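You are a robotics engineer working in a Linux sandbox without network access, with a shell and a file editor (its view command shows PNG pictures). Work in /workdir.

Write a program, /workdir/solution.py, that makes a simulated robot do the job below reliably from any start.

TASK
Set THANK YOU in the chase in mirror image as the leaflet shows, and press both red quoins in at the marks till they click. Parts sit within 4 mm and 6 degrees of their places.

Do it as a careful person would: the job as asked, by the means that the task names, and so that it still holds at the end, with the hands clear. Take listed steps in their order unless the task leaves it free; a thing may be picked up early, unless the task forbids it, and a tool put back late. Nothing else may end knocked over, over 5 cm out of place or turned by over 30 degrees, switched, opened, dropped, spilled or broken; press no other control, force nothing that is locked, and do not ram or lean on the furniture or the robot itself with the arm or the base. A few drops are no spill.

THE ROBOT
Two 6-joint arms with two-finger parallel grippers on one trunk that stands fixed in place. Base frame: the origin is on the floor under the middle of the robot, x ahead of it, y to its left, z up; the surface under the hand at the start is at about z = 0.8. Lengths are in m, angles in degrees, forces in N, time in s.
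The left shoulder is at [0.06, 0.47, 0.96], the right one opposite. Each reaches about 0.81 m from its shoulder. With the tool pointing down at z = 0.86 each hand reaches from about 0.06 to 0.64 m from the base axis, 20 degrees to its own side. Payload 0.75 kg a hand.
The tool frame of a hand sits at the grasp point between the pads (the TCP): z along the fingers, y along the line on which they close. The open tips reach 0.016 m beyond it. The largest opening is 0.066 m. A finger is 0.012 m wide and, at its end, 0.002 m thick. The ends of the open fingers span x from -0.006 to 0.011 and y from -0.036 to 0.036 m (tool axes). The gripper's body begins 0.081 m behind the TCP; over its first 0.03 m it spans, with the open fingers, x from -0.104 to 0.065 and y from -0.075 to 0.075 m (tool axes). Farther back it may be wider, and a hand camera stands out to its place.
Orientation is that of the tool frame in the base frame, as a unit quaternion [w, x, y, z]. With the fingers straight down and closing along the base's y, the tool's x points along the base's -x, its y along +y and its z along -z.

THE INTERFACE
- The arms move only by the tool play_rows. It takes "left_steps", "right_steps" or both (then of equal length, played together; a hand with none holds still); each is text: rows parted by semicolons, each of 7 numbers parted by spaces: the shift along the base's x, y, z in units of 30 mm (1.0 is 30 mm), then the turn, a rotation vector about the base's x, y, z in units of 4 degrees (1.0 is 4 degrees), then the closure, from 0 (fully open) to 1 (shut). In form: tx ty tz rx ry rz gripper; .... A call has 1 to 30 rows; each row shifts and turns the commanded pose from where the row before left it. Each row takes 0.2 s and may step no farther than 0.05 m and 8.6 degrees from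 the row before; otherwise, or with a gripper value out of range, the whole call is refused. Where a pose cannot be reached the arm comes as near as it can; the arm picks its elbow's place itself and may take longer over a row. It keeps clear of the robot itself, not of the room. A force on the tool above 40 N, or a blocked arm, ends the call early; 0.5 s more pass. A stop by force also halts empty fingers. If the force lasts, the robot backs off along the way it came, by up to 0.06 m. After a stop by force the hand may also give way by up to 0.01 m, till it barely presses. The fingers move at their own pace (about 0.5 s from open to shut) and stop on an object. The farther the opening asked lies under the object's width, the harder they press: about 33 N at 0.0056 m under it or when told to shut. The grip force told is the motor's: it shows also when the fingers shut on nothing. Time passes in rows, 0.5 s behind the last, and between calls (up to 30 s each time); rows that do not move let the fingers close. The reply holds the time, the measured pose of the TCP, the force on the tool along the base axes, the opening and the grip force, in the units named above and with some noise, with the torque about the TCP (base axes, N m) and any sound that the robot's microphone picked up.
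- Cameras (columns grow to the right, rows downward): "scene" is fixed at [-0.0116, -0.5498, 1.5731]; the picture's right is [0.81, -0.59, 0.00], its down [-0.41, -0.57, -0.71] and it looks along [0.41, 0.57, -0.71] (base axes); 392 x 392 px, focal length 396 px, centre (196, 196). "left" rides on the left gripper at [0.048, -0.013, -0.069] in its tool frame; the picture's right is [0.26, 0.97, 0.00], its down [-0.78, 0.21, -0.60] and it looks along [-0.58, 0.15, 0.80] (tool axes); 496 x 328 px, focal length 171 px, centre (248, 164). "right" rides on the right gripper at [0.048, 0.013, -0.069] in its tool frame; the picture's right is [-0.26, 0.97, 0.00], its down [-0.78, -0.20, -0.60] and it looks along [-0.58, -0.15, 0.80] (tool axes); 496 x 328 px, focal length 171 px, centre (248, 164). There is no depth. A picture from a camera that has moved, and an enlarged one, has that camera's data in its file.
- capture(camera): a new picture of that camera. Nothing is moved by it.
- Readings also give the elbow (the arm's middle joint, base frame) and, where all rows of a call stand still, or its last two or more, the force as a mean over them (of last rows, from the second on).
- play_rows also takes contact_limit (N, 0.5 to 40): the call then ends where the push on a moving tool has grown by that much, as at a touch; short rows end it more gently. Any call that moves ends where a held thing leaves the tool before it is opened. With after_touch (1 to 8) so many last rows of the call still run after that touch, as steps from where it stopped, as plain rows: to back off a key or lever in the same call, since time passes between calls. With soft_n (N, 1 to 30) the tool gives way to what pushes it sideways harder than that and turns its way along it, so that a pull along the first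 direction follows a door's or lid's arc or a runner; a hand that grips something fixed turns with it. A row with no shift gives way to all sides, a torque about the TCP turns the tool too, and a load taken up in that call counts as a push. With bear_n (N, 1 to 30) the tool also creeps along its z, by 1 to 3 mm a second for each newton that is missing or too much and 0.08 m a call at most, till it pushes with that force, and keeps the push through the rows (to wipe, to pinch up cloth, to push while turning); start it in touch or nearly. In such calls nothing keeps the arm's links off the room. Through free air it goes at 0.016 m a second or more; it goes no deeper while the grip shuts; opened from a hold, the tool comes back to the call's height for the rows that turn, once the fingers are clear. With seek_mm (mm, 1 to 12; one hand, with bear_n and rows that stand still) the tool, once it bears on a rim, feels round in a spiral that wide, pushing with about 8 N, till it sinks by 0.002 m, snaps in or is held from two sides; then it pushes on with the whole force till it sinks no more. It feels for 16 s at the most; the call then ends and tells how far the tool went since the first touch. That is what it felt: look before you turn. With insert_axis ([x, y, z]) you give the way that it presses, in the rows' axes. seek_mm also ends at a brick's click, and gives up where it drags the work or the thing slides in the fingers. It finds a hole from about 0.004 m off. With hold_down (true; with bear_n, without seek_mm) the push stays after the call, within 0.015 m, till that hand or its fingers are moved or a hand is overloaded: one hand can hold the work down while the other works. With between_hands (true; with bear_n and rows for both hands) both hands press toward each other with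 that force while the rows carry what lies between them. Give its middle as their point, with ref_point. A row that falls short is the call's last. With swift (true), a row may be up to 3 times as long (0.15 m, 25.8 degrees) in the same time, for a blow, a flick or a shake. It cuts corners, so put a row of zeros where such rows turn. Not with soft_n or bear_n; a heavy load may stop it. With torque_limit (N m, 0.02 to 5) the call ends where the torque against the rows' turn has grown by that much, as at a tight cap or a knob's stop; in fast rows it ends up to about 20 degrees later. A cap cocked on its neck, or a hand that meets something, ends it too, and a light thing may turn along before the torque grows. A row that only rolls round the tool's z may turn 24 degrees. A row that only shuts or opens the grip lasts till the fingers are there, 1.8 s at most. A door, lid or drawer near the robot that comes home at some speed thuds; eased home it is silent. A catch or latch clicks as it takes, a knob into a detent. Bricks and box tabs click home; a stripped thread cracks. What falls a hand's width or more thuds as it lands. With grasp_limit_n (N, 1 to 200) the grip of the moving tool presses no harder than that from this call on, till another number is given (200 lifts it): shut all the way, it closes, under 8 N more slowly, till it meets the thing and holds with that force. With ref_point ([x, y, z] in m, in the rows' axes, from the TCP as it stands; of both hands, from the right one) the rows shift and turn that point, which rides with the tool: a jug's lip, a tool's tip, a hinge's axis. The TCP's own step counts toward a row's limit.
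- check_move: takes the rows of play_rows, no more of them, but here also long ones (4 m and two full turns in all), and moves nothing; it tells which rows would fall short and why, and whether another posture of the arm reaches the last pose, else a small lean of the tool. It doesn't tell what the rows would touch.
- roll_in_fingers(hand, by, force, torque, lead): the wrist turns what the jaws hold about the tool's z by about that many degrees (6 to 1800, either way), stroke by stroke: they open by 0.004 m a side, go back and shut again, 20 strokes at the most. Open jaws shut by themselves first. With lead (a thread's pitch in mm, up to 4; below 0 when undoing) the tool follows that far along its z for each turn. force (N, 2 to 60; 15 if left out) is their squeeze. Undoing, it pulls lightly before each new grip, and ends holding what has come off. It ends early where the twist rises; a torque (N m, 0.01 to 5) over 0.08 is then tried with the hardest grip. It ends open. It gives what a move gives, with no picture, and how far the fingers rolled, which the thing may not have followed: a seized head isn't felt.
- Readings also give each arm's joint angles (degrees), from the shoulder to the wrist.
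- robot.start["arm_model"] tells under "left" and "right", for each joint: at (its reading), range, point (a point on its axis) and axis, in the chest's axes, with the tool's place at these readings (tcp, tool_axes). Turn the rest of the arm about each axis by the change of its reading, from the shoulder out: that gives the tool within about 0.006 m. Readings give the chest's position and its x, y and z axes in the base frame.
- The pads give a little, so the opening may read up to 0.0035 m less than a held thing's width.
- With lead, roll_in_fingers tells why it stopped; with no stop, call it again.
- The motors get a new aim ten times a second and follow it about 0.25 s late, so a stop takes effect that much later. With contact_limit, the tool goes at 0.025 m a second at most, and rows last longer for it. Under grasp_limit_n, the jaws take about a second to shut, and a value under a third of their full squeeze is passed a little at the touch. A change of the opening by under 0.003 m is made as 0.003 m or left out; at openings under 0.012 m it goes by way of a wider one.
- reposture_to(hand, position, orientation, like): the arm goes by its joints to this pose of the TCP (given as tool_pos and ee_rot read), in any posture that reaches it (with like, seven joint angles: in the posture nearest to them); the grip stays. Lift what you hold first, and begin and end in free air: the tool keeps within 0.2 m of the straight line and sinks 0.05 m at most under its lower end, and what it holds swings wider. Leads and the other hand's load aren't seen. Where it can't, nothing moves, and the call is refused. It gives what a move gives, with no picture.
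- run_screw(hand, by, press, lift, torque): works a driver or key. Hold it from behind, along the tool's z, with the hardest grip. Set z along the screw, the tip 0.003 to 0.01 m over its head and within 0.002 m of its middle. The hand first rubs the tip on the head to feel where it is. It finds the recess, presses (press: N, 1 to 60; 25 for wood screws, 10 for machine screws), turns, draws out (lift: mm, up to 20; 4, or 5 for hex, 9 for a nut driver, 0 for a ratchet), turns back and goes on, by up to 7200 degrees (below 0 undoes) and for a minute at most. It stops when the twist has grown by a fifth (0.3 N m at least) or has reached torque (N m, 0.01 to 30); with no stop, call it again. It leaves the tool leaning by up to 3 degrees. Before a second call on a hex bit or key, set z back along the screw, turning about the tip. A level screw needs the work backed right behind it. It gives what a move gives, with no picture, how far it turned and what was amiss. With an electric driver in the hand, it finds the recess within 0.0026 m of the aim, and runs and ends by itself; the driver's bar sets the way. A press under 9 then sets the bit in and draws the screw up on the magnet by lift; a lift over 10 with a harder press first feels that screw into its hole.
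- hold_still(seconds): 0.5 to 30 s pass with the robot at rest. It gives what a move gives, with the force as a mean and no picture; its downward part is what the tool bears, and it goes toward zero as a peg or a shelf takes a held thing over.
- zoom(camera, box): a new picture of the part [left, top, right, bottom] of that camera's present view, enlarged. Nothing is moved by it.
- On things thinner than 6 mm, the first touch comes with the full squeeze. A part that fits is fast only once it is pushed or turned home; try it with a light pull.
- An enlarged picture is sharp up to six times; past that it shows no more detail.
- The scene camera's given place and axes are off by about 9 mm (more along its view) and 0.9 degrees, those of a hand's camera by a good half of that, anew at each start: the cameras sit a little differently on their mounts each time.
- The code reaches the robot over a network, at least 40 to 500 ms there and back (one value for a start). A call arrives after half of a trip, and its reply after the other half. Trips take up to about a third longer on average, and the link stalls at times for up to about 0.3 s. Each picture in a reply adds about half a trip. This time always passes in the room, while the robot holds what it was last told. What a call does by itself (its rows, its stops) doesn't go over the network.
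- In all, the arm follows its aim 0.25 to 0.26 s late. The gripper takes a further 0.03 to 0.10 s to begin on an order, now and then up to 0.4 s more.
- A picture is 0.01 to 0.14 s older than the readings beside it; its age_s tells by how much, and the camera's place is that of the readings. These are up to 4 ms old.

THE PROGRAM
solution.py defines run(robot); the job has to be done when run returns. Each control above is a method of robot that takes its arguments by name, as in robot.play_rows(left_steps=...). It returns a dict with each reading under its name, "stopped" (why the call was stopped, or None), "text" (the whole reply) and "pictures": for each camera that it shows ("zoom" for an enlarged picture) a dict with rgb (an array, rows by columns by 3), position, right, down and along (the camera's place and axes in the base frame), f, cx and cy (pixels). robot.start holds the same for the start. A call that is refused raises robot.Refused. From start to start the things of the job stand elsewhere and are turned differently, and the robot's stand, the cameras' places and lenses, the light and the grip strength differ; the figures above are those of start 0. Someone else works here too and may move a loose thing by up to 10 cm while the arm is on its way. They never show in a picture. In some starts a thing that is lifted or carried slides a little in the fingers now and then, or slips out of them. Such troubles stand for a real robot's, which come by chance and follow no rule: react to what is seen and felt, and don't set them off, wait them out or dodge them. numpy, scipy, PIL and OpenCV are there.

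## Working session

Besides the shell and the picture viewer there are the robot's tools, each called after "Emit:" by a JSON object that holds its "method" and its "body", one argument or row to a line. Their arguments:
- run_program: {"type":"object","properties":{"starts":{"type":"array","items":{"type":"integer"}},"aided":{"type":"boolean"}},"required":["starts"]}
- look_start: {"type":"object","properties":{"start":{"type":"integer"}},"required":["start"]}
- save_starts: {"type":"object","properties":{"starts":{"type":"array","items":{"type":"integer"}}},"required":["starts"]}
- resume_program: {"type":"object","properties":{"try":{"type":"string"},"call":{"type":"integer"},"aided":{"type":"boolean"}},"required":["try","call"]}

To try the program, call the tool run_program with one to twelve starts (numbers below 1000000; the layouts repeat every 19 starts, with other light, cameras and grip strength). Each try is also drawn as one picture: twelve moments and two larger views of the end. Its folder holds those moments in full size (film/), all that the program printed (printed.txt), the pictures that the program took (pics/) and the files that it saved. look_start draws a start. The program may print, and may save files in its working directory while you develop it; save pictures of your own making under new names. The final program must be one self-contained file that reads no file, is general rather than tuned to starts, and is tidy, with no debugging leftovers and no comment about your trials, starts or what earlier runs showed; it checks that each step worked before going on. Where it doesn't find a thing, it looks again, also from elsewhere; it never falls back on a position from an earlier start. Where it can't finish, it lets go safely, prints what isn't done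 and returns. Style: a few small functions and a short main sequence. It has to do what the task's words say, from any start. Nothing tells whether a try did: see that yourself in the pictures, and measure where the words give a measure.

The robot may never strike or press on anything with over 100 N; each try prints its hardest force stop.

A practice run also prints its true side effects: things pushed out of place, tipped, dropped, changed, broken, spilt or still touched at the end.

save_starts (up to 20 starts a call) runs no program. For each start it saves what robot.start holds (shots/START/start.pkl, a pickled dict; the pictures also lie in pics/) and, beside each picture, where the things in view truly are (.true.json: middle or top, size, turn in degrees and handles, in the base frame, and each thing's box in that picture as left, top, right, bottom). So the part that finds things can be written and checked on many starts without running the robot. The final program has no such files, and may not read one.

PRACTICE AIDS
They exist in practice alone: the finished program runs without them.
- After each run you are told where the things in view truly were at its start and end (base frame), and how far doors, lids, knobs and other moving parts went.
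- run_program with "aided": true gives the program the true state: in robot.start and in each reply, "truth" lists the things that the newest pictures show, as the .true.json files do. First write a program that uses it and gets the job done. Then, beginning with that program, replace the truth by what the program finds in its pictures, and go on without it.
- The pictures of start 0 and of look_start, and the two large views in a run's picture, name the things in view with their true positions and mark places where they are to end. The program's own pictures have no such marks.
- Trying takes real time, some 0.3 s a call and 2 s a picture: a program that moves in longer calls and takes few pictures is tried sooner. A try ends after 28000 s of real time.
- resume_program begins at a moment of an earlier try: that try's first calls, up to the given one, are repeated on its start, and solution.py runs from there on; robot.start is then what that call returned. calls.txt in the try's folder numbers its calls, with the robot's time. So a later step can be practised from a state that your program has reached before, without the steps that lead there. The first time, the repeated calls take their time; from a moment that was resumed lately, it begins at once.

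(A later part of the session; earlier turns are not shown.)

```bash
cd /workdir && cat src/room.py src/calib.py src/survey.py
```

```text
from arm import *  #DEVIMPORT


# ---------------------------------------------------------------- keeping clear

class Trouble(Exception):
    """A step did not work out, but may be tried again."""


class Failure(Exception):
    """The job can't be finished."""


def grid(lo, hi, step):
    """Points on the surface of a box."""
    points = np.array(list(itertools.product(*[np.linspace(a, b, int((b - a) / step) + 2) for a, b in zip(lo, hi)])))
    return points[((points == lo) | (points == hi)).any(1)]


HAND_BOXES = np.array([[(-100, -23, -122), (-25, 23, -88)], [(22, -23, -82), (62, 23, -60)],
                       [(-16, -74, -84), (22, 74, -62)], [(-30, -28, -215), (28, 28, -84)]]) * MM
HAND_POINTS = np.concatenate([grid(lo - 3 * MM, hi + 3 * MM, 0.035) for lo, hi in HAND_BOXES])
FINGER_POINTS = np.array([(x, y, z) for z in (16, 12, 7, 1, -6, -14, -24, -39, -55)
                          for a, b, thick in [[np.interp(-z, -np.array(FINGER)[:, 0], column) for column in np.array(FINGER).T[1:]]]
                          for x in np.linspace(a, b, 3) for y in (0.1 * (16 - z), thick)]) * MM
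MARGINS = collections.defaultdict(lambda: 5, table=2.5, mat=2.5, chase=3, clutter=10, leaflet=10, hand=12)  # mm
SHAPES["hand"] = Shape(99)
SHAPES["hand"].boxes = [*HAND_BOXES, *np.array([[(-7, -20, 0), (12, 20, 16)], [(-13, -27, -14), (15, 27, 0)], [(-22, -42, -62), (27, 42, -14)]]) * MM]


def finger_points(opening):
    finger = FINGER_POINTS + np.multiply.outer(opening, [(0, 0.5, 0)])
    return np.concatenate([finger, finger * (1, -1, 1)], -2)


def hand_points(opening):
    return np.concatenate([finger_points(opening), np.broadcast_to(HAND_POINTS, np.shape(opening) + HAND_POINTS.shape)], -2)


def gaps(poses, points, things):
    """How far the points, carried at each pose, stay from each thing and from the table (at most 30 mm)."""
    world = apply(poses, points)
    result, columns = np.full((len(things) + 1, len(poses)), 0.03), world.reshape(-1, 3).T.copy()
    result[-1] = np.minimum(world[..., 2].min(1) - TABLE, 0.03)
    for row, thing in zip(result, things):
        outline = apply(thing.pose, thing.shape.hull)
        near = np.flatnonzero(columns[2] < outline[:, 2].max() + 0.03)
        for column, ends in zip(columns[:2], outline.T):
            near = near[abs(column[near] - (ends.max() + ends.min()) / 2) < np.ptp(ends) / 2 + 0.03]
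        np.minimum.at(row, near // world.shape[1], distances(apply(inv(thing.pose), columns[:, near].T), thing.shape.boxes))
    return result


def clearance(poses, points, things):
    return gaps(poses, points, things).min(0)


def risk(poses, points, things):
    """The price of coming nearer to things than their margins."""
    margins = np.array([[MARGINS[thing.kind]] for thing in things] + [[MARGINS["table"]]]) * MM
    return 3 * ((1 - gaps(poses, points, things) / margins).clip(0) ** 2).sum(0)


def sight(cameras, points, distance):
    """How well each hand camera sees each point, from each of six sides."""
    x, y, z = np.moveaxis(apply(inv(cameras), points), -1, 0)
    inside = ramp(abs(x), 0.9 * z, 0.75 * z) * ramp(y, -0.95 * z, -0.8 * z) * ramp(y, 0.05 * z, -0.08 * z) * (z > 0)
    rays = cameras[:, None, :3, 3] - points
    spans = norm(rays, axis=-1)
    sides = turn("z", np.arange(6) * np.pi / 3)[:, :3, :3] @ (0.8, 0, 0.6)
    return (inside * np.minimum(distance / spans, 1) ** 3)[..., None] * (rays / spans[..., None] @ sides.T).clip(0) ** 3


def spread(lo, hi, height, step=0.04):
    """A level grid of points between two corners."""
    return np.array(list(itertools.product(*[np.linspace(a, b, int((b - a) / step) + 2) for a, b in zip(lo, hi)], [height])))


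def lifted(poses, height):
    return shift(z=height) @ poses


class Room:
    """The two arms and what is known of the things round them."""

    def __init__(self, robot):
        self.arms = [Arm(robot, name) for name in SHOULDERS]
        self.chase = self.leaflet = self.clutter = None
        self.astray, self.unchecked = False, None  # whether the chase has to be sought; the arm that has just set a part
        self.mats, self.loose, self.placed, self.lost, self.busy = [], [], [], [], set(self.arms)

    def things(self, *but):
        but += tuple(arm.held.part for arm in self.arms if arm.held)
        return [t for t in [self.chase, self.leaflet, self.clutter] + self.mats + self.loose + self.placed if t and t not in but]

    def other(self, arm):
        return self.arms[arm is self.arms[0]]

    def move_chase(self, pose):
        for part in self.placed:
            part.pose = pose @ inv(self.chase.pose) @ part.pose
        self.chase.pose = pose

    def lose(self, part):
        self.loose, self.placed = ([thing for thing in things if thing is not part] for things in (self.loose, self.placed))
        self.lost.append(part)

    def moving_points(self, arm):
        points = hand_points(arm.opening if not arm.held else arm.width)
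        return points if not arm.held else np.r_[points, apply(inv(arm.held.grip), arm.held.part.shape.edges[::4, 0])]

    def rest_pose(self, arm):
        return shift(0.27, 0.9 * arm.shoulder[1], 1.02) @ turn("y", np.pi)

    def travel(self, arm, goal, alone=True):
        """Goes to the goal by the lowest clear way; if it is to be alone, the other arm makes room first."""
        other = self.other(arm)
        if alone and other in self.busy:
            self.travel(other, self.rest_pose(other), alone=False)
            self.busy.remove(other)
        self.busy.add(arm)
        ways = [[goal]] + [[arm.raised(arm.pose, z), arm.raised(goal, z), goal] for z in (0.89, 0.93, 1.0)]
        ways.append([arm.raised(arm.pose, 0.96), self.rest_pose(arm), arm.raised(goal, 0.96), goal])
        things, shortfalls = self.things() + [Thing("hand", other.pose)], []
        for way in ways:
            q = np.array([arm.q] + [arm.joints(pose) for pose in way]) + arm.errors[:6]
            path = forward(np.concatenate([np.linspace(a, b, 24) for a, b in zip(q, q[1:])]), arm.shoulder)
            gap = clearance(path, self.moving_points(arm), things)
            shortfalls.append(max(min(gap[0], gap[-1], 0.025) - gap.min() - 2 * MM, 0))
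        note("travel", arm.name, np.array(shortfalls) / MM)  #DEV
        if not arm.move(*ways[np.argmin(shortfalls)]):
            raise Trouble(f"the {arm.name} arm was stopped on its way")

    def face(self, arm, points, views=(), distance=0.2, roll=None):
        """Brings the camera to where it sees the most of the points that the views don't show well yet."""
        count = 6000
        aims = points[RNG.integers(len(points), size=(count, 2))].mean(1)
        cameras = (frame(p=aims) @ turn("z", RNG.uniform(0, 2 * np.pi, count)) @ turn("y", np.pi - RNG.uniform(0, 0.7, count))
                   @ frame(p=RNG.uniform(1, 1.5, (count, 1)) * (0, 0, -distance)) @ turn("z", RNG.uniform(0, 2 * np.pi, count)) @ turn("x", -0.35))
        poses = cameras @ inv(arm.mount)
        easy = arm.strain(poses) < 0.9
        cameras, poses = cameras[easy], poses[easy]
        before = 0.15 + sum((sight(view.camera[None], points, distance) for view in views), np.zeros((1, 1, 1)))
        gain = (np.log1p(sight(cameras, points, distance) / before) / before.mean(2, keepdims=True)).mean((1, 2))
        q = arm.joints(poses)
        gain *= np.exp(-0.05 * norm(q - arm.q, axis=1) - 0.1 * arm.strain(poses) - (0 if roll is None else (q[:, 5] - roll) ** 2))
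        best = poses[np.argsort(-gain)[:300]]
        best = best[clearance(best, self.moving_points(arm), self.things()) > 0.028] if len(best) else best
        if not len(best):
            raise Trouble("there is no pose to look from")
        self.travel(arm, best[0])
from room import *  #DEVIMPORT


# ---------------------------------------------------------------- the chase, and calibration on it

def polish(views, shape, poses, scatter, rounds=3, count=12):
    """Fits the edges again and again from poses scattered round the best one so far."""
    for _ in range(rounds):
        poses = np.array([refine(views, shape, pose, 10 * MM * shape.lever, (4, 3, 2))[0] for pose in poses])
        poses = jiggled(shape, poses[[merit(views, shape, poses, MM).argmax()]], scatter * shape.lever, count)[0]
    return poses[0]


def spot_chase(view, place, radius, shape=SHAPES["chase"]):
    """Searches a picture for the chase round a place; gives its pose, or None."""
    count = 12000
    poses = frame(p=place + RNG.uniform(-1, 1, (count, 3)) * (radius, radius, 0.015)) @ turn("z", RNG.uniform(0, 2 * np.pi, count))
    poses = poses @ twist(RNG.normal(size=(count, 6)) * (0, 0, 0, 0.04, 0.04, 0))
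    merits = np.concatenate([merit([view], shape, part, 8 * MM, 5) + 0.3 * view.score(shape, part, 8 * MM, 9)[1] for part in np.array_split(poses, 12)])
    poses, merits = climb([view], shape, poses[np.argsort(-merits)[:40]], (8, 6, 6, 4, 4))
    poses = (poses[np.argsort(-merits)[:5], None] @ turn("z", np.arange(4) * np.pi / 2)).reshape(-1, 4, 4)
    poses, merits = climb([view], shape, poses, (4, 3, 3, 2, 2), every=2)
    pose = polish([view], shape, poses[np.argsort(-merits)[:8]], 3 * MM)
    edges, _, seen = support([view], shape, pose)
    note("chase", view.camera[:3, 3], pose[:3, 3], support([view], shape, pose))  #DEV
    return pose if edges > 0.45 and seen > 0.25 * len(shape.edges) else None


def flat(pose, height=TABLE):
    return shift(*pose[:2, 3], height) @ turn("z", np.arctan2(pose[1, 0], pose[0, 0]))


def set_chase(room, pose):
    room.chase = Thing("chase", flat(pose))
    if not room.leaflet:
        room.leaflet = Thing("leaflet", shift(pose[0, 3] + 0.12, pose[1, 3] - 0.26, TABLE + 5 * MM) @ turn("z", -np.pi / 2) @ turn("x", 64 * DEG))


def find_chase(room):
    place, views = np.array([0.45, 0.05, TABLE]), []
    for arm in room.arms * 3:
        room.face(arm, spread(place[:2] - 0.2, place[:2] + 0.2, TABLE), views, 0.36)
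        views.append(arm.view(arm.picture(WIDE), 6 * MM))
        pose = spot_chase(views[-1], place, 0.22)
        if pose is not None:
            return set_chase(room, pose)
    raise Failure("the chase was not found")


def see_fingers(arm, pictures):
    """The tool's pose in its camera's axes, from the outline of the open fingers."""
    blend = np.mean([picture["rgb"] for picture in pictures], (0, 3))
    dark = np.percentile(blend[240:], 30) + 15
    shape = SHAPES["fingers"]
    views = [View(dict(pictures[0], rgb=np.dstack([blend.clip(dark, dark + 50)] * 3)), arm.given_mount)]
    poses = jiggled(shape, np.eye(4)[None], np.r_[[6 * MM] * 3, [0.3 * DEG] * 3], 20000)[0]
    poses = poses[np.argsort(-merit(views, shape, poses, 1.5 * MM))[:30]]
    poses, _ = climb(views, shape, poses, (2, 1.4, 1, 1, 0.7, 0.5), every=1, free=np.repeat([1, 0.1], 3))
    fits = [refine(views, shape, pose, np.r_[[5 * MM] * 3, [1 * DEG] * 3], (1.5, 1, 1)) for pose in poses]
    pose, firmness = max(fits, key=lambda fit: merit(views, shape, fit[0][None], 0.3 * MM)[0])
    note("fingers", untwist(pose) / np.repeat([MM, DEG], 3), support(views, shape, pose, 0.3 * MM))  #DEV
    return inv(arm.given_mount) @ pose, firmness


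def fit_errors(room, sights):
    """Joint and mount errors of both arms, and the chase's pose, that explain the sights; gives each one's misfit."""
    sigma = np.r_[np.tile(np.r_[np.array([1, 0.8, 0.8, 2.2, 2, 2.2]) * DEG, 3 * MM, 3 * MM, 5 * MM, [0.45 * DEG] * 3], 2), 1, 1, 1]
    floor = np.diag(np.repeat([0.3 * MM, 0.05 * DEG], 3) ** 2)
    weights = [np.linalg.cholesky(inv(inv(firmness + np.eye(6)) + floor)).T for *_, firmness in sights]

    def misfits(x):
        for i, arm in enumerate(room.arms):
            arm.errors = (x * sigma)[12 * i:12 * i + 12]
        chase = shift(x[24], x[25]) @ room.chase.pose @ turn("z", x[26])
        return np.array([weight @ untwist(inv(arm.mount @ seen) @ (np.eye(4) if q is None else inv(forward(q + arm.errors[:6], arm.shoulder)) @ chase))
                         for (arm, q, seen, _), weight in zip(sights, weights)])

    x = np.zeros(27)
    for scale in (100, 30, 10, 5, 3, 3):
        r = misfits(x)
        trust = np.repeat(1 / (1 + (r ** 2).mean(1) / scale ** 2), 6)
        J = np.array([(misfits(x + step) - r).ravel() / 1e-5 * trust for step in np.eye(27) * 1e-5]).T
        x -= np.linalg.solve(J.T @ J + np.eye(27), J.T @ (trust * r.ravel()) + x)
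    r = misfits(x)
    set_chase(room, shift(x[24], x[25]) @ room.chase.pose @ turn("z", x[26]))
    return np.sqrt((r ** 2).mean(1))


def balance_colours(arm, views, chase):
    """Sets the camera's colour cast and brightness from the grey frame of the chase."""
    grey = chase.shape.skin[chase.shape.colour == COLOURS.index("iron"), 0]
    logs = []
    for view in views:
        uv = view.pixels(apply(inv(view.camera) @ chase.pose, grey))[None]
        logs += list(view.sample(view.log, uv)[view.sample(view.free, uv) > 0.99])
    logs = np.array(logs)
    arm.balance = arm.balance + np.median(logs - logs[:, 1:2], 0) + np.percentile(logs[:, 1], 30) - 4.25


def solve_calibration(room, shots):
    shape, fingers, sights = SHAPES["chase"], [], []
    for arm in room.arms:
        fingers.append((arm, None, *see_fingers(arm, [picture for a, picture in shots if a is arm])))
        arm.errors = np.r_[arm.errors[:6], untwist(inv(fingers[-1][2] @ arm.given_mount))]
    for again in (False, True):
        sights = []
        for arm, picture in shots:
            view = arm.view(picture)
            pose = room.chase.pose if again else spot_chase(view, room.chase.pose[:3, 3], 0.06)
            if pose is not None:
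                pose, firmness = refine([view], shape, pose, 0.01 * shape.lever, (3, 2, 2))
                sights += [(arm, arm.angles(picture), inv(view.camera) @ pose, firmness)] * int(support([view], shape, pose)[0] > 0.45)
        misfit = fit_errors(room, sights + fingers)
        note("misfit", misfit)  #DEV
    good = [sum(a is arm and m < 2.5 for (a, *_), m in zip(sights, misfit)) for arm in room.arms]
    return min(good) >= 5 and misfit[-2:].max() < 4


def calibrate(room):
    """Looks at the chase from several sides with both hands until the looks agree."""
    for _ in range(3):
        find_chase(room)
        shots = []
        for arm in room.arms:
            views = []
            for roll, distance in [(0, 0.26), (70, 0.2), (150, 0.26), (110, 0.18), (-70, 0.26), (-150, 0.2)]:
                room.face(arm, apply(room.chase.pose, spread((-0.09, -0.09), (0.09, 0.09), 0.018)), views, distance, roll * DEG)
                shots.append((arm, arm.picture(WIDE)))
                views.append(arm.view(shots[-1][1]))
        record("shots", shots=[(a.name, p) for a, p in shots], chase=room.chase.pose)  #DEV
        if solve_calibration(room, shots):
            for arm in room.arms:
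                balance_colours(arm, [arm.view(picture) for a, picture in shots if a is arm], room.chase)
            return
    raise Failure("the cameras could not be calibrated")
from calib import *  #DEVIMPORT


# ---------------------------------------------------------------- looking over the table

STOCK = {"left": [*"THANKYOU", "heart", "heart", "quoin", "quoin"],
         "right": ["side"] * 2 + ["border"] * 2 + ["spacer"] * 3 + ["blue"]}


def zone(room, arm):
    """The corners of the stretch of table where this arm's parts lie."""
    near, far = ((-0.17, 0.09), (0.19, 0.56)) if arm.name == "left" else ((-0.19, -0.55), (0.16, -0.08))
    return room.chase.pose[:2, 3] + near, room.chase.pose[:2, 3] + far


def look_round(room, arm, points, views, count, distance=0.22):
    """Adds so many looks at the points, each from a new side, to the views."""
    for _ in range(count):
        room.face(arm, points, views, distance)
        views.append(arm.look())


def find_leaflet(room, views):
    shape, count = SHAPES["leaflet"], 20000
    foot = frame(p=room.leaflet.pose[:3, 3] + RNG.normal(size=(count, 3)) * (0.04, 0.04, 0))
    poses = foot @ turn("z", RNG.normal(-np.pi / 2, 0.08, count)) @ turn("x", 62 * DEG)
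    poses = climb(views, shape, poses, [5], 1, 2)
    pose = polish(views, shape, poses[0][np.argsort(-poses[1])[:10]], 3 * MM)
    note("leaflet", pose[:3, 3] - room.chase.pose[:3, 3], np.arctan2(pose[1, 0], pose[0, 0]) / DEG, np.arccos(pose[2, 2]) / DEG, support(views, shape, pose))  #DEV
    if support(views, shape, pose)[0] > 0.3:
        room.leaflet.pose = flat(pose, pose[2, 3]) @ turn("x", 62 * DEG)


def find_mat(views, place):
    shape, count = SHAPES["mat"], 6000
    poses = shift(*place, TABLE) @ twist(RNG.normal(size=(count, 6)) * (0.03, 0.03, 0, 0, 0, 0.06))
    poses, merits = climb(views, shape, poses, [5], 1, 3)
    poses, merits = climb(views, shape, poses[np.argsort(-merits)[:10]], (4, 3, 2, 1.4), every=2, free=np.array([1, 1, 0.3, 0, 0, 1]))
    pose = refine(views, shape, poses[merits.argmax()], np.array([10, 10, 2, 5, 5, 50]) * MM, (4, 3, 2))[0]
    note("mat", pose[:3, 3], support(views, shape, pose))  #DEV
    return Thing("mat", flat(pose))


def doubtful(views, part):
    rivals = [merit for kind, (merit, _) in part.readings.items() if kind != part.kind]
    return part.readings[part.kind][0] - max(rivals + [0]) < 25 or support(views, part.shape, part.pose)[0] < 0.38


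def missing(wanted, parts):
    return list((collections.Counter(wanted) - collections.Counter(part.kind for part in parts)).elements())


def bed(room, part):
    """Lays a part that seems to lie nearly flat exactly on the mat, the chase or the table."""
    pose = levelled(part.shape, part.pose[None])[0]
    raised = any(distances(apply(inv(thing.pose), part.middle[None]) * (1, 1, 0), thing.shape.boxes) < MM for thing in room.mats + [room.chase])
    pose = seated(part.shape, pose, MAT if raised else TABLE)
    rises = (apply(part.pose, part.shape.hull) - apply(pose, part.shape.hull))[:, 2]
    if np.ptp(rises) < 3.5 * MM and abs(rises.mean()) < 4 * MM:
        part.pose = pose


def gather(room, arm, wanted, lo, hi, views):
    """Finds the wanted parts between lo and hi, with more looks for the missing and the doubtful ones."""
    known, parts = [thing for thing in room.things() if thing.kind not in ("mat", "clutter")], []
    for again in range(4):
        if missing(wanted, parts):
            look_round(room, arm, spread(lo, hi, 0.82), views, 3 * (again > 0))
            parts = assign(parts + find_parts(views, missing(wanted, parts), lo, hi, known + parts), wanted)
        unsure = [part for part in parts if doubtful(views, part)] * (again < 2)
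        note("gather", "missing", missing(wanted, parts), "unsure", [part.kind for part in unsure])  #DEV
        for part in unsure:
            look_round(room, arm, apply(part.pose, part.shape.hull), views, 2, 0.14)
        parts = assign([reread(views, likes(part.kind), part.shape, part.pose) if part in unsure else part for part in parts], wanted)
    for part in parts:
        bed(room, part)
    room.loose += parts
    return parts


def search(room, part):
    """Looks for a lost part round the place where it was last seen, then farther off."""
    place = part.middle[:2]
    for radius in (0.11, 0.2, 0.3):
        arm = min(room.arms, key=lambda arm: norm(arm.shoulder[:2] - place))
        lo, hi, views = np.maximum(place - radius, (0.15, -0.7)), np.minimum(place + radius, (0.72, 0.7)), []
        look_round(room, arm, spread(lo, hi, 0.82), views, 5, 0.2)
        if gather(room, arm, [part.kind], lo, hi, views):
            return room.lost.remove(part)
    raise Failure(f"a {part.kind} part is lost")


def filled_chase(room):
    """The shape of the chase without what the parts in it hide, and with the colours of their tops."""
    shape = copy.copy(room.chase.shape)
    if room.placed:
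        shape.edges = shape.edges[abs(shape.edges[:, 0, :2]).max(1) > 0.085]
    for part in room.placed:
        top = np.flatnonzero(part.shape.skin[:, 1, 2] > 0.5)[::5]
        places = apply(inv(room.chase.pose) @ part.pose, part.shape.skin[top, 0])
        shape.skin = np.r_[shape.skin, np.stack([places, part.shape.skin[top, 1]], 1)]
        shape.colour = np.r_[shape.colour, np.where(part.shape.colour[top] < 3, COLOURS.index("type"), part.shape.colour[top])]
    return shape


def follow_chase(room, arm):
    """Finds the chase anew, since it may have been moved: two looks have to agree."""
    views, poses, place = [], [], room.chase.pose[:3, 3]
    for _ in range(8):
        room.face(arm, spread(place[:2] - 0.12, place[:2] + 0.12, TABLE), views, 0.28)
        views.append(arm.look(WIDE))
        pose = spot_chase(views[-1], place, 0.12, filled_chase(room))
        if pose is not None:
            if any(abs(apply(flat(pose), room.chase.shape.hull) - apply(flat(other), room.chase.shape.hull)).max() < 8 * MM for other in poses):
                room.astray = False
                return room.move_chase(flat(pose))
            poses.append(pose)
    raise Failure("the chase is lost")


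def survey(room):
    for arm in room.arms[::-1]:
        (lo, hi), views = zone(room, arm), []
        look_round(room, arm, spread(lo, hi, 0.82), views, 8 if arm.name == "left" else 6)
        room.mats.append(find_mat(views, room.chase.pose[:2, 3] + (0.01, 0.3 * np.sign(arm.shoulder[1]))))
        if arm.name == "right":
            find_leaflet(room, views)
        else:
            room.clutter = Thing("clutter", shift(*room.mats[-1].pose[:3, 3] + (0.248, -0.14, 0)))
        gather(room, arm, STOCK[arm.name], lo, hi, views)
```

```bash
cd /workdir && cat src/grasp.py
```

```text
from survey import *  #DEVIMPORT


# ---------------------------------------------------------------- planning how to hold a part

PAD = shift(3.5 * MM, 0, 14 * MM)  # the spot of the pads that is brought to a part's middle
LIMIT = 12  # the highest price of a plan
PLAY, GIVE = 5 * MM, 1.5 * MM  # how far the fingers open to let go; how far the pads give
BACKS = [shift(z=-depth) for depth in (0, 0.025, 0.05, 0.075)]  # a hand's way to or from a part in the air
Grips = collections.namedtuple("Grips", "poses widths prices")  # tool poses in a part's axes
Plan = collections.namedtuple("Plan", "price grip step", defaults=(np.inf, 0, None))


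@functools.cache
def all_grips(kind):
    shape, rows = SHAPES[kind], []
    stick = shape.size[0] > 0.1
    offsets = np.linspace(-1, 1, 7) * (shape.size[0] / 2 - 16 * MM) if stick else [0]
    boxes = [shape.boxes[0] + [(0, 0, 0), (0, 0, 2.5 * MM)]] if kind == "border" else shape.boxes  # with its diamonds
    for (lo, hi), R in itertools.product(boxes, (QUARTERS[:, None] @ turn("y", np.arange(12) * 7.5 * DEG)).reshape(-1, 4, 4)):
        width = abs(R[:3, 1]) @ (hi - lo)
        if width < 55 * MM and (abs(R[0, 2]) < 0.8 if stick else abs(R[2, 1]) < 0.5):
            rows += [(shift(*(lo + hi) / 2 + (x, 0, 0)) @ R @ shift(z=-shallow * 4.5 * MM) @ inv(PAD), width, 0.6 * shallow + 300 * x * x)
                     for x in offsets for shallow in (0, 1)]
    poses, widths, prices = map(np.array, zip(*rows))
    snug = clearance(shift(z=1) @ poses, hand_points(widths + 6 * MM), [Thing(kind, shift(z=1))]) > 2 * MM
    return Grips(poses[snug], widths[snug], prices[snug])


def affordable(grips):
    return Grips(*(column[grips.prices < LIMIT] for column in grips))


def effort(arm, *stages):
    """The price of tool poses that lean, have the camera low, lie near the limits of the arm or are like its setbacks."""
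    price = np.full(stages[0].shape[:-2], np.inf)
    ok = stages[0][..., 2, 2] < -0.5
    strain = np.max([arm.strain(poses[ok]) for poses in stages], 0)
    price[ok] = np.where(strain < 1, strain ** 2, np.inf) + 2 * (1 + stages[0][ok][:, 2, 2]) + 3 * stages[0][ok][:, 2, 0].clip(None, 0) ** 2
    for pose in arm.setbacks:
        price[ok] += 0.7 * np.exp(-(((stages[0][ok] - pose) / (0.5, 0.5, 0.5, 0.07)) ** 2).sum((1, 2)))
    return price


def vetted(prices, risks, slack=0):
    """Adds the risks to all prices that might come within slack of the lowest; the others become infinite."""
    order, result = np.argsort(prices, None)[:(prices < LIMIT).sum()][:6000], np.full(prices.shape, np.inf)
    for batch in np.array_split(order, len(order) // 200 + 1):
        if len(batch) and prices.flat[batch[0]] < result.min() + slack:
            index = np.unravel_index(batch, prices.shape)
            result[index] = prices[index] + risks(*index)
    return result


def least(prices):
    return np.unravel_index(prices.argmin(), prices.shape)


def picks(room, arm, part, grips=None, slack=3):
    """The grips that can take the part, priced, and for each one what take needs."""
    grips = grips or all_grips(part.kind)
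    rolls, extras = np.array([0, 10, -10, 20, -20]) * DEG, np.array([22, 15, 9]) * MM
    poses = part.pose @ grips.poses[:, None] @ PAD @ turn("x", rolls) @ inv(PAD)
    prices = grips.prices[:, None] + effort(arm, poses, lifted(poses, 0.02)) + (3 + 100 * grips.widths[:, None]) * abs(rolls)
    openings = np.minimum(grips.widths[:, None] + extras, OPEN)
    prices = vetted(prices[..., None] + (0, 0.2, 0.6), lambda g, r, o: risk(poses[g, r], hand_points(openings[g, o]), room.things(part) + [part]), slack)
    best = [(g, *least(prices[g])) for g in np.flatnonzero(prices.min((1, 2)) < LIMIT)]
    return affordable(grips._replace(prices=prices.min((1, 2)))), [(grips.poses[g], grips.widths[g], poses[g, r], openings[g, o]) for g, r, o in best]


def stations(room, arm, part, base):
    """Free places on the mats for the part at the base pose: the 50 with the most room that suit the arm best."""
    count, shape = 8000, part.shape
    mats = np.array([mat.pose for mat in room.mats])[RNG.integers(len(room.mats), size=count)]
    places = twist(RNG.uniform(-1, 1, (count, 6)) * (0.1, 0.16, 0, 0, 0, np.pi))
    places = lifted(mats @ places, MAT - TABLE)[(abs(apply(places @ base, shape.hull)[..., :2]) < (0.093, 0.15)).all((1, 2))]
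    inward = arm.shoulder - places[:, :3, 3]
    suited = (((places @ base)[:, :3, 2] * inward).sum(1) > 0.6 * norm(inward, axis=1)) | (base[2, 2] > 0.5)  # a lying part shows its top to the arm
    space = gaps(places @ base, shape.edges[::3, 0], [thing for thing in room.things(part) if thing.kind != "mat"])[:-1].min(0)
    order = np.argsort(abs(norm(inward, axis=1) - 0.45) * RNG.random(len(places)) - 10 * space)
    return places[order[(suited & (space > 0.012))[order]][:50]]


def rest_plans(room, arm, part, grips, side):
    """Ways to set the part down on a mat so that it comes to rest turned by side, with that pose; the cheapest first."""
    shape = part.shape
    base, size = seated(shape, side @ shift(*-shape.middle), 0), abs(side[:3, :3]) @ shape.size
    places, shares = stations(room, arm, part, base), np.array([0, 0.25, 0.45, 0.6, 0.72, -0.25, -0.45, -0.6, -0.72])
    tips = np.minimum(np.arctan2(size[1::-1], size[2]), 60 * DEG) * (size[1::-1] < 0.04)
    leans = seated(shape, np.r_[turn("x", shares * tips[0]), turn("y", shares * tips[1])] @ base, 0)
    keep = np.argsort(grips.prices)[:150]
    poses = (places[:, None] @ leans)[:, :, None] @ grips.poses[keep]
    prices = effort(arm, poses, lifted(poses, 0.03)) + grips.prices[keep] + 2.5 * np.tile(shares, 2)[:, None] ** 2
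    prices = vetted(prices, lambda s, k, g: risk(poses[s, k, g], hand_points(grips.widths[keep[g]] + 3 * PLAY), room.things(part)), 1)
    for s in sorted(np.flatnonzero((prices < LIMIT).any((1, 2))), key=lambda s: prices[s].min()):
        k, g = least(prices[s])
        yield Plan(prices[s, k, g], keep[g], functools.partial(set_down, room, arm, places[s] @ leans[k], places[s] @ base)), places[s] @ base


def pass_plan(room, arm, part, grips, takes):
    """The best way to pass the part to the other hand, which is to hold it by one of the takes."""
    taker = room.other(arm)
    apart = inv(grips.poses)[:, None] @ takes.poses
    hand = [Thing("hand", shift(z=1))]
    prices = grips.prices[:, None] + takes.prices + np.where(norm((inv(PAD) @ apart @ PAD)[..., :3, 3], axis=-1) > 0.04, 0, np.inf)
    prices = vetted(prices, lambda g, t: sum(
        risk(shift(z=1) @ apart[g, t] @ back, hand_points(takes.widths[t] + 0.03), hand)
        + risk(shift(z=1) @ inv(apart[g, t]) @ back, hand_points(grips.widths[g] + 0.03), hand) for back in BACKS), 1)
    air = frame(Rotation.random(3000, RNG).as_matrix(), RNG.uniform((0.26, -0.08, 0.94), (0.42, 0.08, 1.0), (3000, 3)))
    best = Plan()
    for g, t in zip(*np.unravel_index(np.argsort(prices, None)[:min(40, (prices < LIMIT).sum())], prices.shape)):
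        mine, theirs = air @ grips.poses[g], air @ takes.poses[t]
        strain = np.max([arm.strain(mine), arm.strain(mine @ shift(z=-0.06)), taker.strain(theirs), taker.strain(theirs @ shift(z=-0.08))], 0)
        crossing = (mine[:, 1, 2] - theirs[:, 1, 2]) * np.sign(arm.shoulder[1])
        total = prices[g, t] + np.where((strain < 1) & (crossing < -0.5), strain ** 2, np.inf) + np.maximum(mine, theirs)[:, 2, 2] + 0.7
        total += 2 * sum(np.exp(-(((poses - pose) / (0.5, 0.5, 0.5, 0.1)) ** 2).sum((1, 2))) for hand, poses in [(arm, mine), (taker, theirs)] for pose in hand.setbacks)
        total = vetted(total, lambda i: sum(risk(lifted(poses[i], -0.02), hand_points(OPEN), room.things(part)) for poses in (mine, theirs)))
        if total.min() < best.price:
            best = Plan(total.min(), g, functools.partial(hand_over, room, arm, air[total.argmin()], takes.poses[t], takes.widths[t]))
    return best


# ---------------------------------------------------------------- handling a part

Hold = collections.namedtuple("Hold", "part grip width first slop")  # first: the grip as it was taken; slop: how unsure that is


def go(arm, *poses, **how):
    if not arm.move(*poses, **how):
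        raise Trouble(f"the {arm.name} arm was stopped")


def misread(room, view, part):
    """Tells whether a block is another of the loose ones, or lies the other way round, and puts that right."""
    guesses = [(other, part.pose @ turn("z", angle)) for other in [part] + room.loose if other.kind in GLYPHS for angle in (0, np.pi)]
    merits = [merit([view], other.shape, refine([view], other.shape, pose, MM * other.shape.lever)[0][None], 0.7 * MM)[0] for other, pose in guesses]
    note("glyph", part.kind, merits[0], [(o.kind, round(m - merits[0])) for (o, _), m in zip(guesses, merits) if m > merits[0] - 5 and o.kind != part.kind], merits[1] - merits[0])  #DEV
    if max(merits) < merits[0] + 20:
        return False
    other, part.pose = guesses[np.argmax(merits)]
    part.kind, other.kind = other.kind, part.kind
    return True


def spot(room, arm, part, mishaps=()):
    """Takes a close look at a loose part; tells whether it was about where it was thought to be."""
    up = abs(part.pose[2, :3]) > 0.7
    level = abs(part.pose[2, :3]).max() > 0.9999
    sigma = np.r_[np.where(up, 1.5, 2.5) * MM, np.minimum(np.where(level & ~up, 0.7, 3) * DEG, 3 * MM * part.shape.lever[3:])]
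    view = arm.look(WIDE)
    pose, seen, jumped = track([view], part, room.things(part, room.clutter), sigma, mishaps)
    if seen < (0.42 if jumped else 0.28):
        room.lose(part)
        raise Trouble(f"the {part.kind} part is not where it was")
    part.pose = pose
    return not (part.kind in GLYPHS and misread(room, view, part) or jumped)


def holding(arm):
    return -2.5 * MM < arm.width + GIVE - arm.held.width < 3 * MM


def feel(room, arm, view, others=()):
    """Measures how the part sits in the fingers."""
    part, _, _, first, slop = arm.held
    if not holding(arm):
        raise Trouble(f"the {part.kind} part is not in the fingers")
    part.pose, across = arm.pose @ inv(first), abs(first[:3, 1]) > 0.7
    sigma = slop * np.r_[np.where(across, 0.3, 1) * MM, np.where(across, 1.25, 0.5) * DEG]
    swings = first @ PAD @ turn("y", np.array([-30, -15, 15, 30]) * DEG) @ inv(first @ PAD)
    part.pose, _, jumped = track([view], part, others, sigma, swings)
    grip = inv(part.pose) @ arm.pose
    arm.held = arm.held._replace(grip=grip, **dict(first=grip, slop=2) if jumped else {})


def clasp(arm, part, grip, width, slop):
    """Shuts the fingers on the part, which then lies flat between them; tells whether it does."""
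    opening = arm.opening
    arm.grip(0)
    off = untwist(inv(grip @ PAD) @ inv(part.pose) @ arm.pose @ PAD)
    note("clasp", part.kind, (arm.width + GIVE) / MM, (off / np.repeat([MM, DEG], 3)).round(1))  #DEV
    grip = grip @ PAD @ twist(off * (1, 0, 1, 0.3, 1, 0)) @ inv(PAD)
    arm.held = Hold(part, grip, width, grip, slop)
    if not holding(arm):
        let_go(arm, opening - arm.width)
    return bool(arm.held)


def take(room, arm, part, grip, width, pose, opening):
    offset, arm.opening = inv(part.pose) @ pose, opening
    room.travel(arm, pose @ shift(z=-0.045))
    if spot(room, arm, part):
        go(arm, part.pose @ offset @ shift(z=-0.012), part.pose @ offset, pace=0.012)
        if not clasp(arm, part, grip, width, 1):
            room.lose(part)
            raise Trouble(f"the fingers missed the {part.kind} part")
        go(arm, lifted(arm.pose, 0.015), arm.raised(arm.pose, arm.pose[2, 3] + 0.05), pace=0.02, touch=True)
        feel(room, arm, arm.look(WIDE))


def let_go(arm, play, away=None):
    """Opens the fingers by play and draws them away, by default along themselves."""
    away = -0.045 * arm.pose[:3, 2] if away is None else away
    arm.grip(arm.width + GIVE + play)
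    arm.held = None
    arm.move(frame(p=0.45 * away) @ arm.pose, frame(p=away) @ arm.pose, pace=0.012)


def topplings(shape, angles):
    """The moves in which an upright part tips over one of its long lower edges."""
    return [shift(y=way * shape.size[1] / 2) @ turn("x", -way * angle * DEG) @ shift(y=-way * shape.size[1] / 2)
            for way in (-1, 1) for angle in angles]


def set_down(room, arm, pose, rest):
    part = arm.held.part
    room.travel(arm, lifted(pose @ arm.held.grip, 0.03))
    feel(room, arm, arm.look(WIDE))
    go(arm, lifted(pose @ arm.held.grip, 0.006), lifted(pose @ arm.held.grip, -2 * MM), pace=0.01, touch=True)
    let_go(arm, 3 * PLAY)
    part.pose = rest
    spot(room, arm, part, topplings(part.shape, [90]))
    bed(room, part)


def hand_over(room, arm, pose, grip, width):
    taker, part = room.other(arm), arm.held.part
    room.travel(arm, pose @ arm.held.grip)
    feel(room, arm, arm.look(WIDE))
    taker.opening = width + 0.03
    room.travel(taker, part.pose @ grip @ shift(z=-0.07), alone=False)
    go(taker, part.pose @ grip @ shift(z=-0.03))
    part.pose = track([taker.look(WIDE)], part, [Thing("hand", arm.pose)], np.r_[[3 * MM] * 3, [1.2 * DEG] * 3])[0]
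    go(taker, part.pose @ grip @ shift(z=-0.01), part.pose @ grip, pace=0.012)
    if not clasp(taker, part, grip, width, 1.5):
        raise Trouble(f"the other hand missed the {part.kind} part")
    let_go(arm, 0.03, -0.06 * arm.pose[:3, 2])
```

```bash
cd /workdir && cat src/form.py
```

```text
from grasp import *  #DEVIMPORT


# ---------------------------------------------------------------- the form

LINES = [["border"], ["spacer"], [*"KNAHT"], ["spacer"], ["heart", *"UOY", "heart"], ["spacer"], ["border"], ["blue"]]
PARTS = 2 + sum(map(len, LINES)) + 2  # the side sticks, the lines from the far wall on, the quoins
INNER = np.array([80, 77.5]) * MM  # half the chase's inside
RELEASES = {"side": (0, -1), "spacer": (5, 8), "border": (8, 5), "blue": (15, 1.5)}  # lean and gap (mm) of a stick that is let go
# A part goes in short of its slot by one of the gaps (along the slot's y), leaning back by one of the rolls. The end toward
# one of the ways (angles from x) comes down first, by tilt, to the entry height. It is pressed on by play till it touches,
# and the part is levelled. With slide (the roll that suits it best), the part then pushes all before it home.
Slot = collections.namedtuple("Slot", "kind pose ways tilt entry play gaps rolls slide", defaults=([0, 10, -10, 20, -20], None))


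def flips(kind):
    """The turns that leave a part looking the same."""
    turns = [np.eye(4)] + [turn("z", np.pi)] * (kind not in GLYPHS or kind in "HNO")
    turns += [turn("x", np.pi) @ flip for flip in turns] * (kind in ("side", "spacer", "blue"))
    return shift(*SHAPES[kind].middle) @ np.array(turns) @ shift(*-SHAPES[kind].middle)


def staging(room, v, depth, before, behind):
    """How far short of v a line may be set down, so as to leave that much room before it and behind it."""
    rear = min([(inv(room.chase.pose) @ part.pose)[1, 3] - part.shape.size[1] / 2 for part in room.placed[2:]] + [INNER[1]])
    least, most = v + depth / 2 - rear + before * MM, v - depth / 2 + INNER[1] - behind * MM
    return np.arange(least, min(most, least + 0.04), 4 * MM) if least < most else [(least + most) / 2]


def block_slot(room, kinds, v, done):
    """The next slot in a row of blocks, which is filled from the end that is farthest from the left shoulder."""
    first = room.placed[-done] if done else None
    way = np.sign(first.home[0, 3] if first else room.chase.pose[:3, 0] @ (room.chase.pose[:3, 3] - room.arms[0].shoulder))
    widths = np.array([SHAPES[kind].size[0] for kind in kinds])
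    places = np.cumsum(widths) - widths / 2 - widths.sum() / 2 + way * MM
    slots = [Slot(kind, shift(u, v, FLOOR * MM), [(1 - way) * np.pi / 2], 0, 10 * MM, 0, []) for kind, u in zip(kinds, places)][::-int(way)]
    slots[-1] = slots[-1]._replace(tilt=15 * DEG, entry=16 * MM)
    if first:
        return slots[done]._replace(gaps=[first.gap])
    rows = [[slot._replace(gaps=[gap]) for slot in slots] for gap in staging(room, v, 34 * MM, 13, 24)]
    return min(rows, key=lambda row: sum(min(set_prices(room, room.arms[0], slot, all_grips(slot.kind))[0].min(), LIMIT) + 20 * slot.gaps[0] for slot in row))[0]


def loose_sides(room):
    """The ways in which a stick's first end may point: toward a side stick that isn't yet against its wall, else either."""
    plays = [(inv(part.pose) @ room.chase.pose @ part.home)[1, 3] for part in room.placed[:2]]
    return (0, np.pi) if max(plays) < MM else [np.pi * (1 - np.argmax(plays))]


def next_slot(room):
    """The slot that is to be filled next, in the leaflet's order."""
    done, v = len(room.placed) - 2, INNER[1]
    if done < 0:
        side = 2 * done + 3
        return Slot("side", shift(side * 73.5 * MM, 0, FLOOR * MM) @ turn("z", -side * np.pi / 2), (0, np.pi), 6 * DEG, 3 * MM, MM / 2, [7 * MM], [0, 10, 18], 0)
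    for line, kinds in enumerate(LINES):
        depth = SHAPES[kinds[0]].size[1]
        if done < len(kinds):
            v -= depth / 2
            if len(kinds) > 1:
                return block_slot(room, kinds, v, done)
            stick = Slot(kinds[0], shift(0, v, FLOOR * MM), loose_sides(room), 6 * DEG, 11 * MM, MM, [])
            if line < 2:
                return stick._replace(gaps=staging(room, v, depth, *[(6, 94), (11, 72)][line]))
            return stick._replace(gaps=staging(room, v, depth, 5, 8)[:2], rolls=[15], slide=15)
        done, v = done - len(kinds), v - depth
    return Slot("quoin", shift((2 * done - 1) * 34 * MM, -69 * MM, FLOOR * MM), [np.pi / 2], 0, 12 * MM, 2.25 * MM, [0], [0])


def tuck(slot, way, gap, roll, flip):
    """The part's poses in the chase's axes: five on its way in; with a slide, two for that and two to let it go."""
    shape, facing = SHAPES[slot.kind], turn("z", way)
    half, entry, middle = abs(facing[:3, 0]) @ shape.size / 2, slot.entry / MM, -slot.play / MM
    start, last = (-7, middle) if slot.kind == "quoin" else (-3.5, middle / 2)
    steps = [(start, gap, entry + 24, 1, roll), (start, gap, entry, 1, roll), (2.5, gap, entry, 1, roll), (2.5, gap, entry / 2, 0.2, roll), (last, gap, -3, 0, roll)]
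    if slot.slide is not None:
        lean, spare = RELEASES[slot.kind] if slot.slide or not roll else (roll, 1.5)
        steps += [(middle, gap, 1.5, 0, roll), (middle, 0, 1.5, 0, roll), (middle, spare * MM, 1, 0, lean), (middle, spare * MM, -2, 0, lean)]
    return np.array([slot.pose @ shift(y=-short) @ facing @ shift(half + slot.play + x * MM, 0, z * MM) @ turn("y", share * slot.tilt)
                     @ shift(-half) @ inv(facing) @ seated(shape, turn("x", lean * DEG) @ flip, 0) for x, short, z, share, lean in steps])


# ---------------------------------------------------------------- choosing a way to the slot

def set_prices(room, arm, slot, grips, slack=0):
    """The price of each grip with each way of setting the part, and these ways."""
    options = list(itertools.product(slot.ways, slot.gaps, slot.rolls, flips(slot.kind)))
    paths = room.chase.pose @ np.array([tuck(slot, *option) for option in options])
    above, entered, down, end = (lifted(paths[:, i], rise * MM) @ grips.poses[:, None] for i, rise in [(0, 0), (2, 0), (4, 3), (-1, 3)])
    stages = [end, down, entered, above] + ([] if slot.slide is None else [paths[:, 6] @ grips.poses[:, None]])
    extras = [(0.07 * abs(roll) if slot.slide is None else 0.4 * abs(roll - slot.slide)) + 20 * (gap - min(slot.gaps)) for _, gap, roll, _ in options]
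    prices = grips.prices[:, None] + effort(arm, *stages) + extras + 6 * (slot.kind == "quoin") * (1 + end[..., 2, 2])
    things = [thing for thing in room.things() if thing not in room.loose or thing.kind != slot.kind]
    fixed = [thing for thing in things if thing not in room.placed[2:]]
    return vetted(prices, lambda g, o: 0.5 * risk(entered[g, o], hand_points(grips.widths[g]), things)
                  + risk(end[g, o], hand_points(grips.widths[g] + PLAY), things if slot.slide is None else fixed), slack), options


def direct_plan(room, arm, slot, grips):
    if not len(grips.poses):
        return Plan()
    prices, options = set_prices(room, arm, slot, grips)
    g, o = least(prices)
    return Plan(prices[g, o], g, functools.partial(insert, room, arm, slot, options[o]))


def resting_plan(room, arm, part, slot, grips):
    best = Plan()
    for plan, place in itertools.islice(rest_plans(room, arm, part, grips, np.eye(4)), 6):
        if plan.price + 2 < best.price - 1.5:
            pose, part.pose = part.pose, place
            onward = min(direct_plan(room, hand, slot, picks(room, hand, part, slack=1)[0]).price for hand in room.arms)
            best, part.pose = min(best, plan._replace(price=plan.price + min(onward, 8) + 2), key=lambda plan: plan.price), pose
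    return best


def turning_plan(room, arm, part, slot, grips):
    """A way to lay the part on its side, from where it can be stood up."""
    sides = [turn("y", np.pi / 2) @ turn("z", angle * DEG) for angle in ((0, 90, 180, 270) if part.kind in GLYPHS else (90, 270))]
    plans = [plan for side in sides for plan, _ in itertools.islice(rest_plans(room, arm, part, grips, side), 1)]
    plan = min(plans + [Plan()], key=lambda plan: plan.price)
    return plan._replace(price=plan.price + 8)


def passing_plan(room, arm, part, slot, grips):
    takes = all_grips(part.kind)
    takes = affordable(takes._replace(prices=set_prices(room, room.other(arm), slot, takes, 2)[0].min(1)))
    plan = pass_plan(room, arm, part, grips, takes) if len(takes.poses) else Plan()
    return plan._replace(price=plan.price + 2.5)


def best_plan(room, slot, choices):
    """Of (arm, part, grips) choices the one that leads best to the slot, with its plan."""
    plans = [direct_plan(room, arm, slot, grips) for arm, _, grips in choices]
    for i in np.argsort([grips.prices.min() for *_, grips in choices])[:3]:
        arm, part, grips = choices[i]
        for planner, extra in [(resting_plan, 4), (passing_plan, 4 if part.shape.size[0] > 0.1 else np.inf), (turning_plan, 9)]:
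            if min(plan.price for plan in plans) > grips.prices.min() + extra:
                plans[i] = min(plans[i], planner(room, arm, part, slot, grips), key=lambda plan: plan.price)
    i = np.argmin([plan.price for plan in plans] + [2 * LIMIT])
    if i == len(plans):
        raise Failure(f"there is no way to bring a {slot.kind} part to its place")
    note("plan", slot.kind, choices[i][0].name, plans[i].step.func.__name__, [plan.price for plan in plans])  #DEV
    return i, plans[i]


# ---------------------------------------------------------------- setting a part

def watch_chase(room, arm):
    """Takes a look that fixes the chase, and what the hand holds, as seen from here."""
    view, others = arm.look(WIDE), room.things(room.chase, room.clutter)
    if arm.held:
        feel(room, arm, view, others + [room.chase])
        others.append(arm.held.part)
    pose, seen, jumped = track([view], Thing("chase", flat(room.chase.pose)), others, np.r_[3 * MM, 3 * MM, 2 * MM, 0.6 * DEG, 0.6 * DEG, 1.2 * DEG])
    if seen < 0.33 or jumped:
        room.astray = True
        raise Trouble("the chase is not where it was")
    room.move_chase(pose)
    return view


def misfit(room, part, goal):
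    """How far each corner of the part is from where it would be at the goal, in the chase's axes."""
    return apply(inv(room.chase.pose) @ part.pose, part.shape.hull) - apply(goal, part.shape.hull)


def carry(room, arm, *poses):
    """Takes the held part slowly through poses in the chase's axes; it may touch on the way."""
    go(arm, *room.chase.pose @ np.array(poses) @ arm.held.grip, pace=0.007, touch=True)


def slide(room, arm, slot, path):
    """Pushes the held stick home with all that lies before it, and sets it down with room for the fingers."""
    ahead, part = slot.pose[:3, 1], arm.held.part
    for overshoot in (4, 8, 12):
        carry(room, arm, *path[5:6][:overshoot < 5], frame(p=overshoot * MM * ahead) @ path[6])
        watch_chase(room, arm)
        shorts = -misfit(room, part, path[6]) @ ahead
        note("slid", shorts.min() / MM, shorts.max() / MM)  #DEV
        if shorts.mean() < 4.5 * MM:
            break
    else:
        carry(room, arm, path[5], path[2], path[0])
        raise Trouble(f"the {part.kind} part can't be pushed home")
    carry(room, arm, *path[7:])
    for other in room.placed[2:]:
        other.pose = room.chase.pose @ other.home


def lock(room, arm, seat):
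    """Presses the held quoin till it snaps; where it doesn't, sets it anew, in and round its seat."""
    part = arm.held.part
    for attempt, (u, v) in enumerate([(0, 0), (0, 0), (0, -1), (1, 0), (-1, 0), (0, 0), (2, -1), (-2, -1)]):
        note("lock", misfit(room, part, seat).mean(0) / MM, np.ptp(misfit(room, part, seat), axis=0) / MM)  #DEV
        arm.bear(part.middle, (12, 22, 29, 35, 45)[:4 + (attempt > 1)])
        if arm.snapped:
            return
        watch_chase(room, arm)
        note("unsnapped", misfit(room, part, seat).mean(0) / MM, np.ptp(misfit(room, part, seat), axis=0) / MM)  #DEV
        carry(room, arm, shift(u * MM, v * MM, 6 * MM) @ seat, shift(u * MM, v * MM, -MM) @ seat)
        watch_chase(room, arm)
    raise Trouble("the quoin does not snap")


def insert(room, arm, slot, option):
    part, path = arm.held.part, tuck(slot, *option)
    room.travel(arm, room.chase.pose @ path[0] @ arm.held.grip)
    watch_chase(room, arm)
    arm.snapped = False
    carry(room, arm, path[0] @ frame(p=0.006 * arm.held.grip[:3, 2]), *path[1:5])
    watch_chase(room, arm)
    rises = misfit(room, part, path[4])[:, 2] - 3 * MM
    note("inserted", part.kind, option[:3], "rise", rises.min() / MM, rises.max() / MM, (untwist(inv(room.chase.pose @ path[4]) @ part.pose) / np.repeat([MM, DEG], 3)).round(1))  #DEV
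    if rises.max() > (6.5 if slot.kind in ("side", "quoin") else 8) * MM:
        carry(room, arm, lifted(inv(room.chase.pose) @ part.pose, 0.02), path[0])
        raise Trouble(f"the {part.kind} part did not go in")
    if slot.slide is not None:
        slide(room, arm, slot, path)
    if slot.kind == "quoin":
        lock(room, arm, lifted(path[4], 3 * MM))
    let_go(arm, PLAY, np.array([0, 0, 0.04]))
    part.home, part.gap = slot.pose, option[1] if slot.slide is None else max(RELEASES[slot.kind][1], 0) * MM
    part.pose = room.chase.pose @ slot.pose @ shift(y=-part.gap)
    room.loose.remove(part)
    room.placed.append(part)
    room.unchecked = slot.kind != "quoin" and arm


def overview(room, arm, points, count, views=()):
    """Adds looks at points in the chase from new sides; their cameras are kept in the chase's axes."""
    views = list(views)
    for _ in range(count):
        room.face(arm, points, in_room(room, views), 0.13)
        views.append(chase_view(room, arm))
    return views


def chase_view(room, arm):
    view = watch_chase(room, arm)
    view.camera = inv(room.chase.pose) @ view.camera
    return view


def in_room(room, views):
    """Copies of views that are kept in the chase's axes, with their cameras in the base frame."""
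    views = [copy.copy(view) for view in views]
    for view in views:
        view.camera = room.chase.pose @ view.camera
    return views


def examine(room, views, part):
    """Where the views show a part in the chase, and whether that is not how it was set."""
    shape, half = part.shape, part.shape.size[0] / 2
    lifts = [shift(way * half) @ turn("y", way * np.arctan(rise * MM / half / 2)) @ shift(-way * half) for way in (-1, 1) for rise in (10, 18)]
    sigma = np.r_[1.5 * MM, 2 * MM, 0.5 * MM, 1.2 * DEG, 0.4 * MM * shape.lever[4], 1.2 * MM * shape.lever[5]]
    pose, seen, jumped = track(in_room(room, views), part, room.things(part, room.clutter), sigma, lifts + topplings(shape, (20, 45, 90)))
    errors = abs(apply(inv(part.pose) @ pose, shape.hull) - shape.hull).max(0)
    note("placed", part.kind, (untwist(inv(part.pose) @ pose) / np.repeat([MM, DEG], 3)).round(1), seen, "JUMPED" * int(jumped))  #DEV
    return pose, seen, seen < 0.3 or (errors > np.array([8, 12, 4.5]) * MM).any()


def inspect(room, arm):
    """Checks that the part set last stands as it was meant to; else it counts as loose again."""
    part = room.placed[-1]
    views = [chase_view(room, arm)] if part.kind in GLYPHS else overview(room, arm, apply(part.pose, part.shape.hull), 2)
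    pose, seen, amiss = examine(room, views, part)
    if amiss:
        pose, seen, amiss = examine(room, overview(room, arm, apply(part.pose, part.shape.hull), 2, views), part)
    part.pose, room.unchecked = pose, None
    if amiss:
        room.loose.append(room.placed.pop())
        if seen < 0.35:
            room.lose(part)
        raise Trouble(f"the {part.kind} part does not stand as it should")


def advance(room, slot):
    """Does the next step that brings a part to the slot."""
    for arm in room.arms:
        if arm.held:
            part, grip, width = arm.held[:3]
            return best_plan(room, slot, [(arm, part, Grips(grip[None], np.array([width]), np.zeros(1)))])[1].step()
    choices = [(arm, part, *picks(room, arm, part)) for part in room.loose if part.kind == slot.kind for arm in room.arms]
    choices = [choice for choice in choices if choice[3]]
    i, plan = best_plan(room, slot, [choice[:3] for choice in choices])
    take(room, *choices[i][:2], *choices[i][3][plan.grip])


def recover(room):
    """Notes where the hands had trouble and what they have dropped, and lifts them out of the work."""
    for arm in room.busy:
        arm.setbacks.append(arm.pose)
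        if arm.held:
            arm.grip(0)
        if arm.held and not holding(arm):
            arm.held.part.pose = arm.pose @ inv(arm.held.grip)
            room.lose(arm.held.part)
            arm.held = None
            arm.grip(arm.width + 2 * PLAY)
        if arm.pose[2, 3] < 0.86:
            arm.move(lifted(arm.pose, 0.02), arm.raised(arm.pose, 0.89), pace=0.015, touch=True)


def set_next(room):
    """Brings the next part to its slot, by way of a mat or of the other hand where it has to be turned."""
    count, slot = len(room.placed), next_slot(room)
    note("=====", slot.kind, count)  #DEV
    for arm in room.arms:
        arm.setbacks = []
    for _ in range(20):
        try:
            if room.astray:
                follow_chase(room, max(room.arms, key=lambda arm: (bool(arm.held), arm in room.busy)))
            while room.lost:
                search(room, room.lost[0])
            if len(room.placed) == count:
                advance(room, slot)
            if room.unchecked:
                inspect(room, room.unchecked)
            if len(room.placed) > count:
                return
        except Trouble as trouble:
            note("TROUBLE", trouble)  #DEV
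            recover(room)
    raise Failure(f"no {slot.kind} part got to its place")
```

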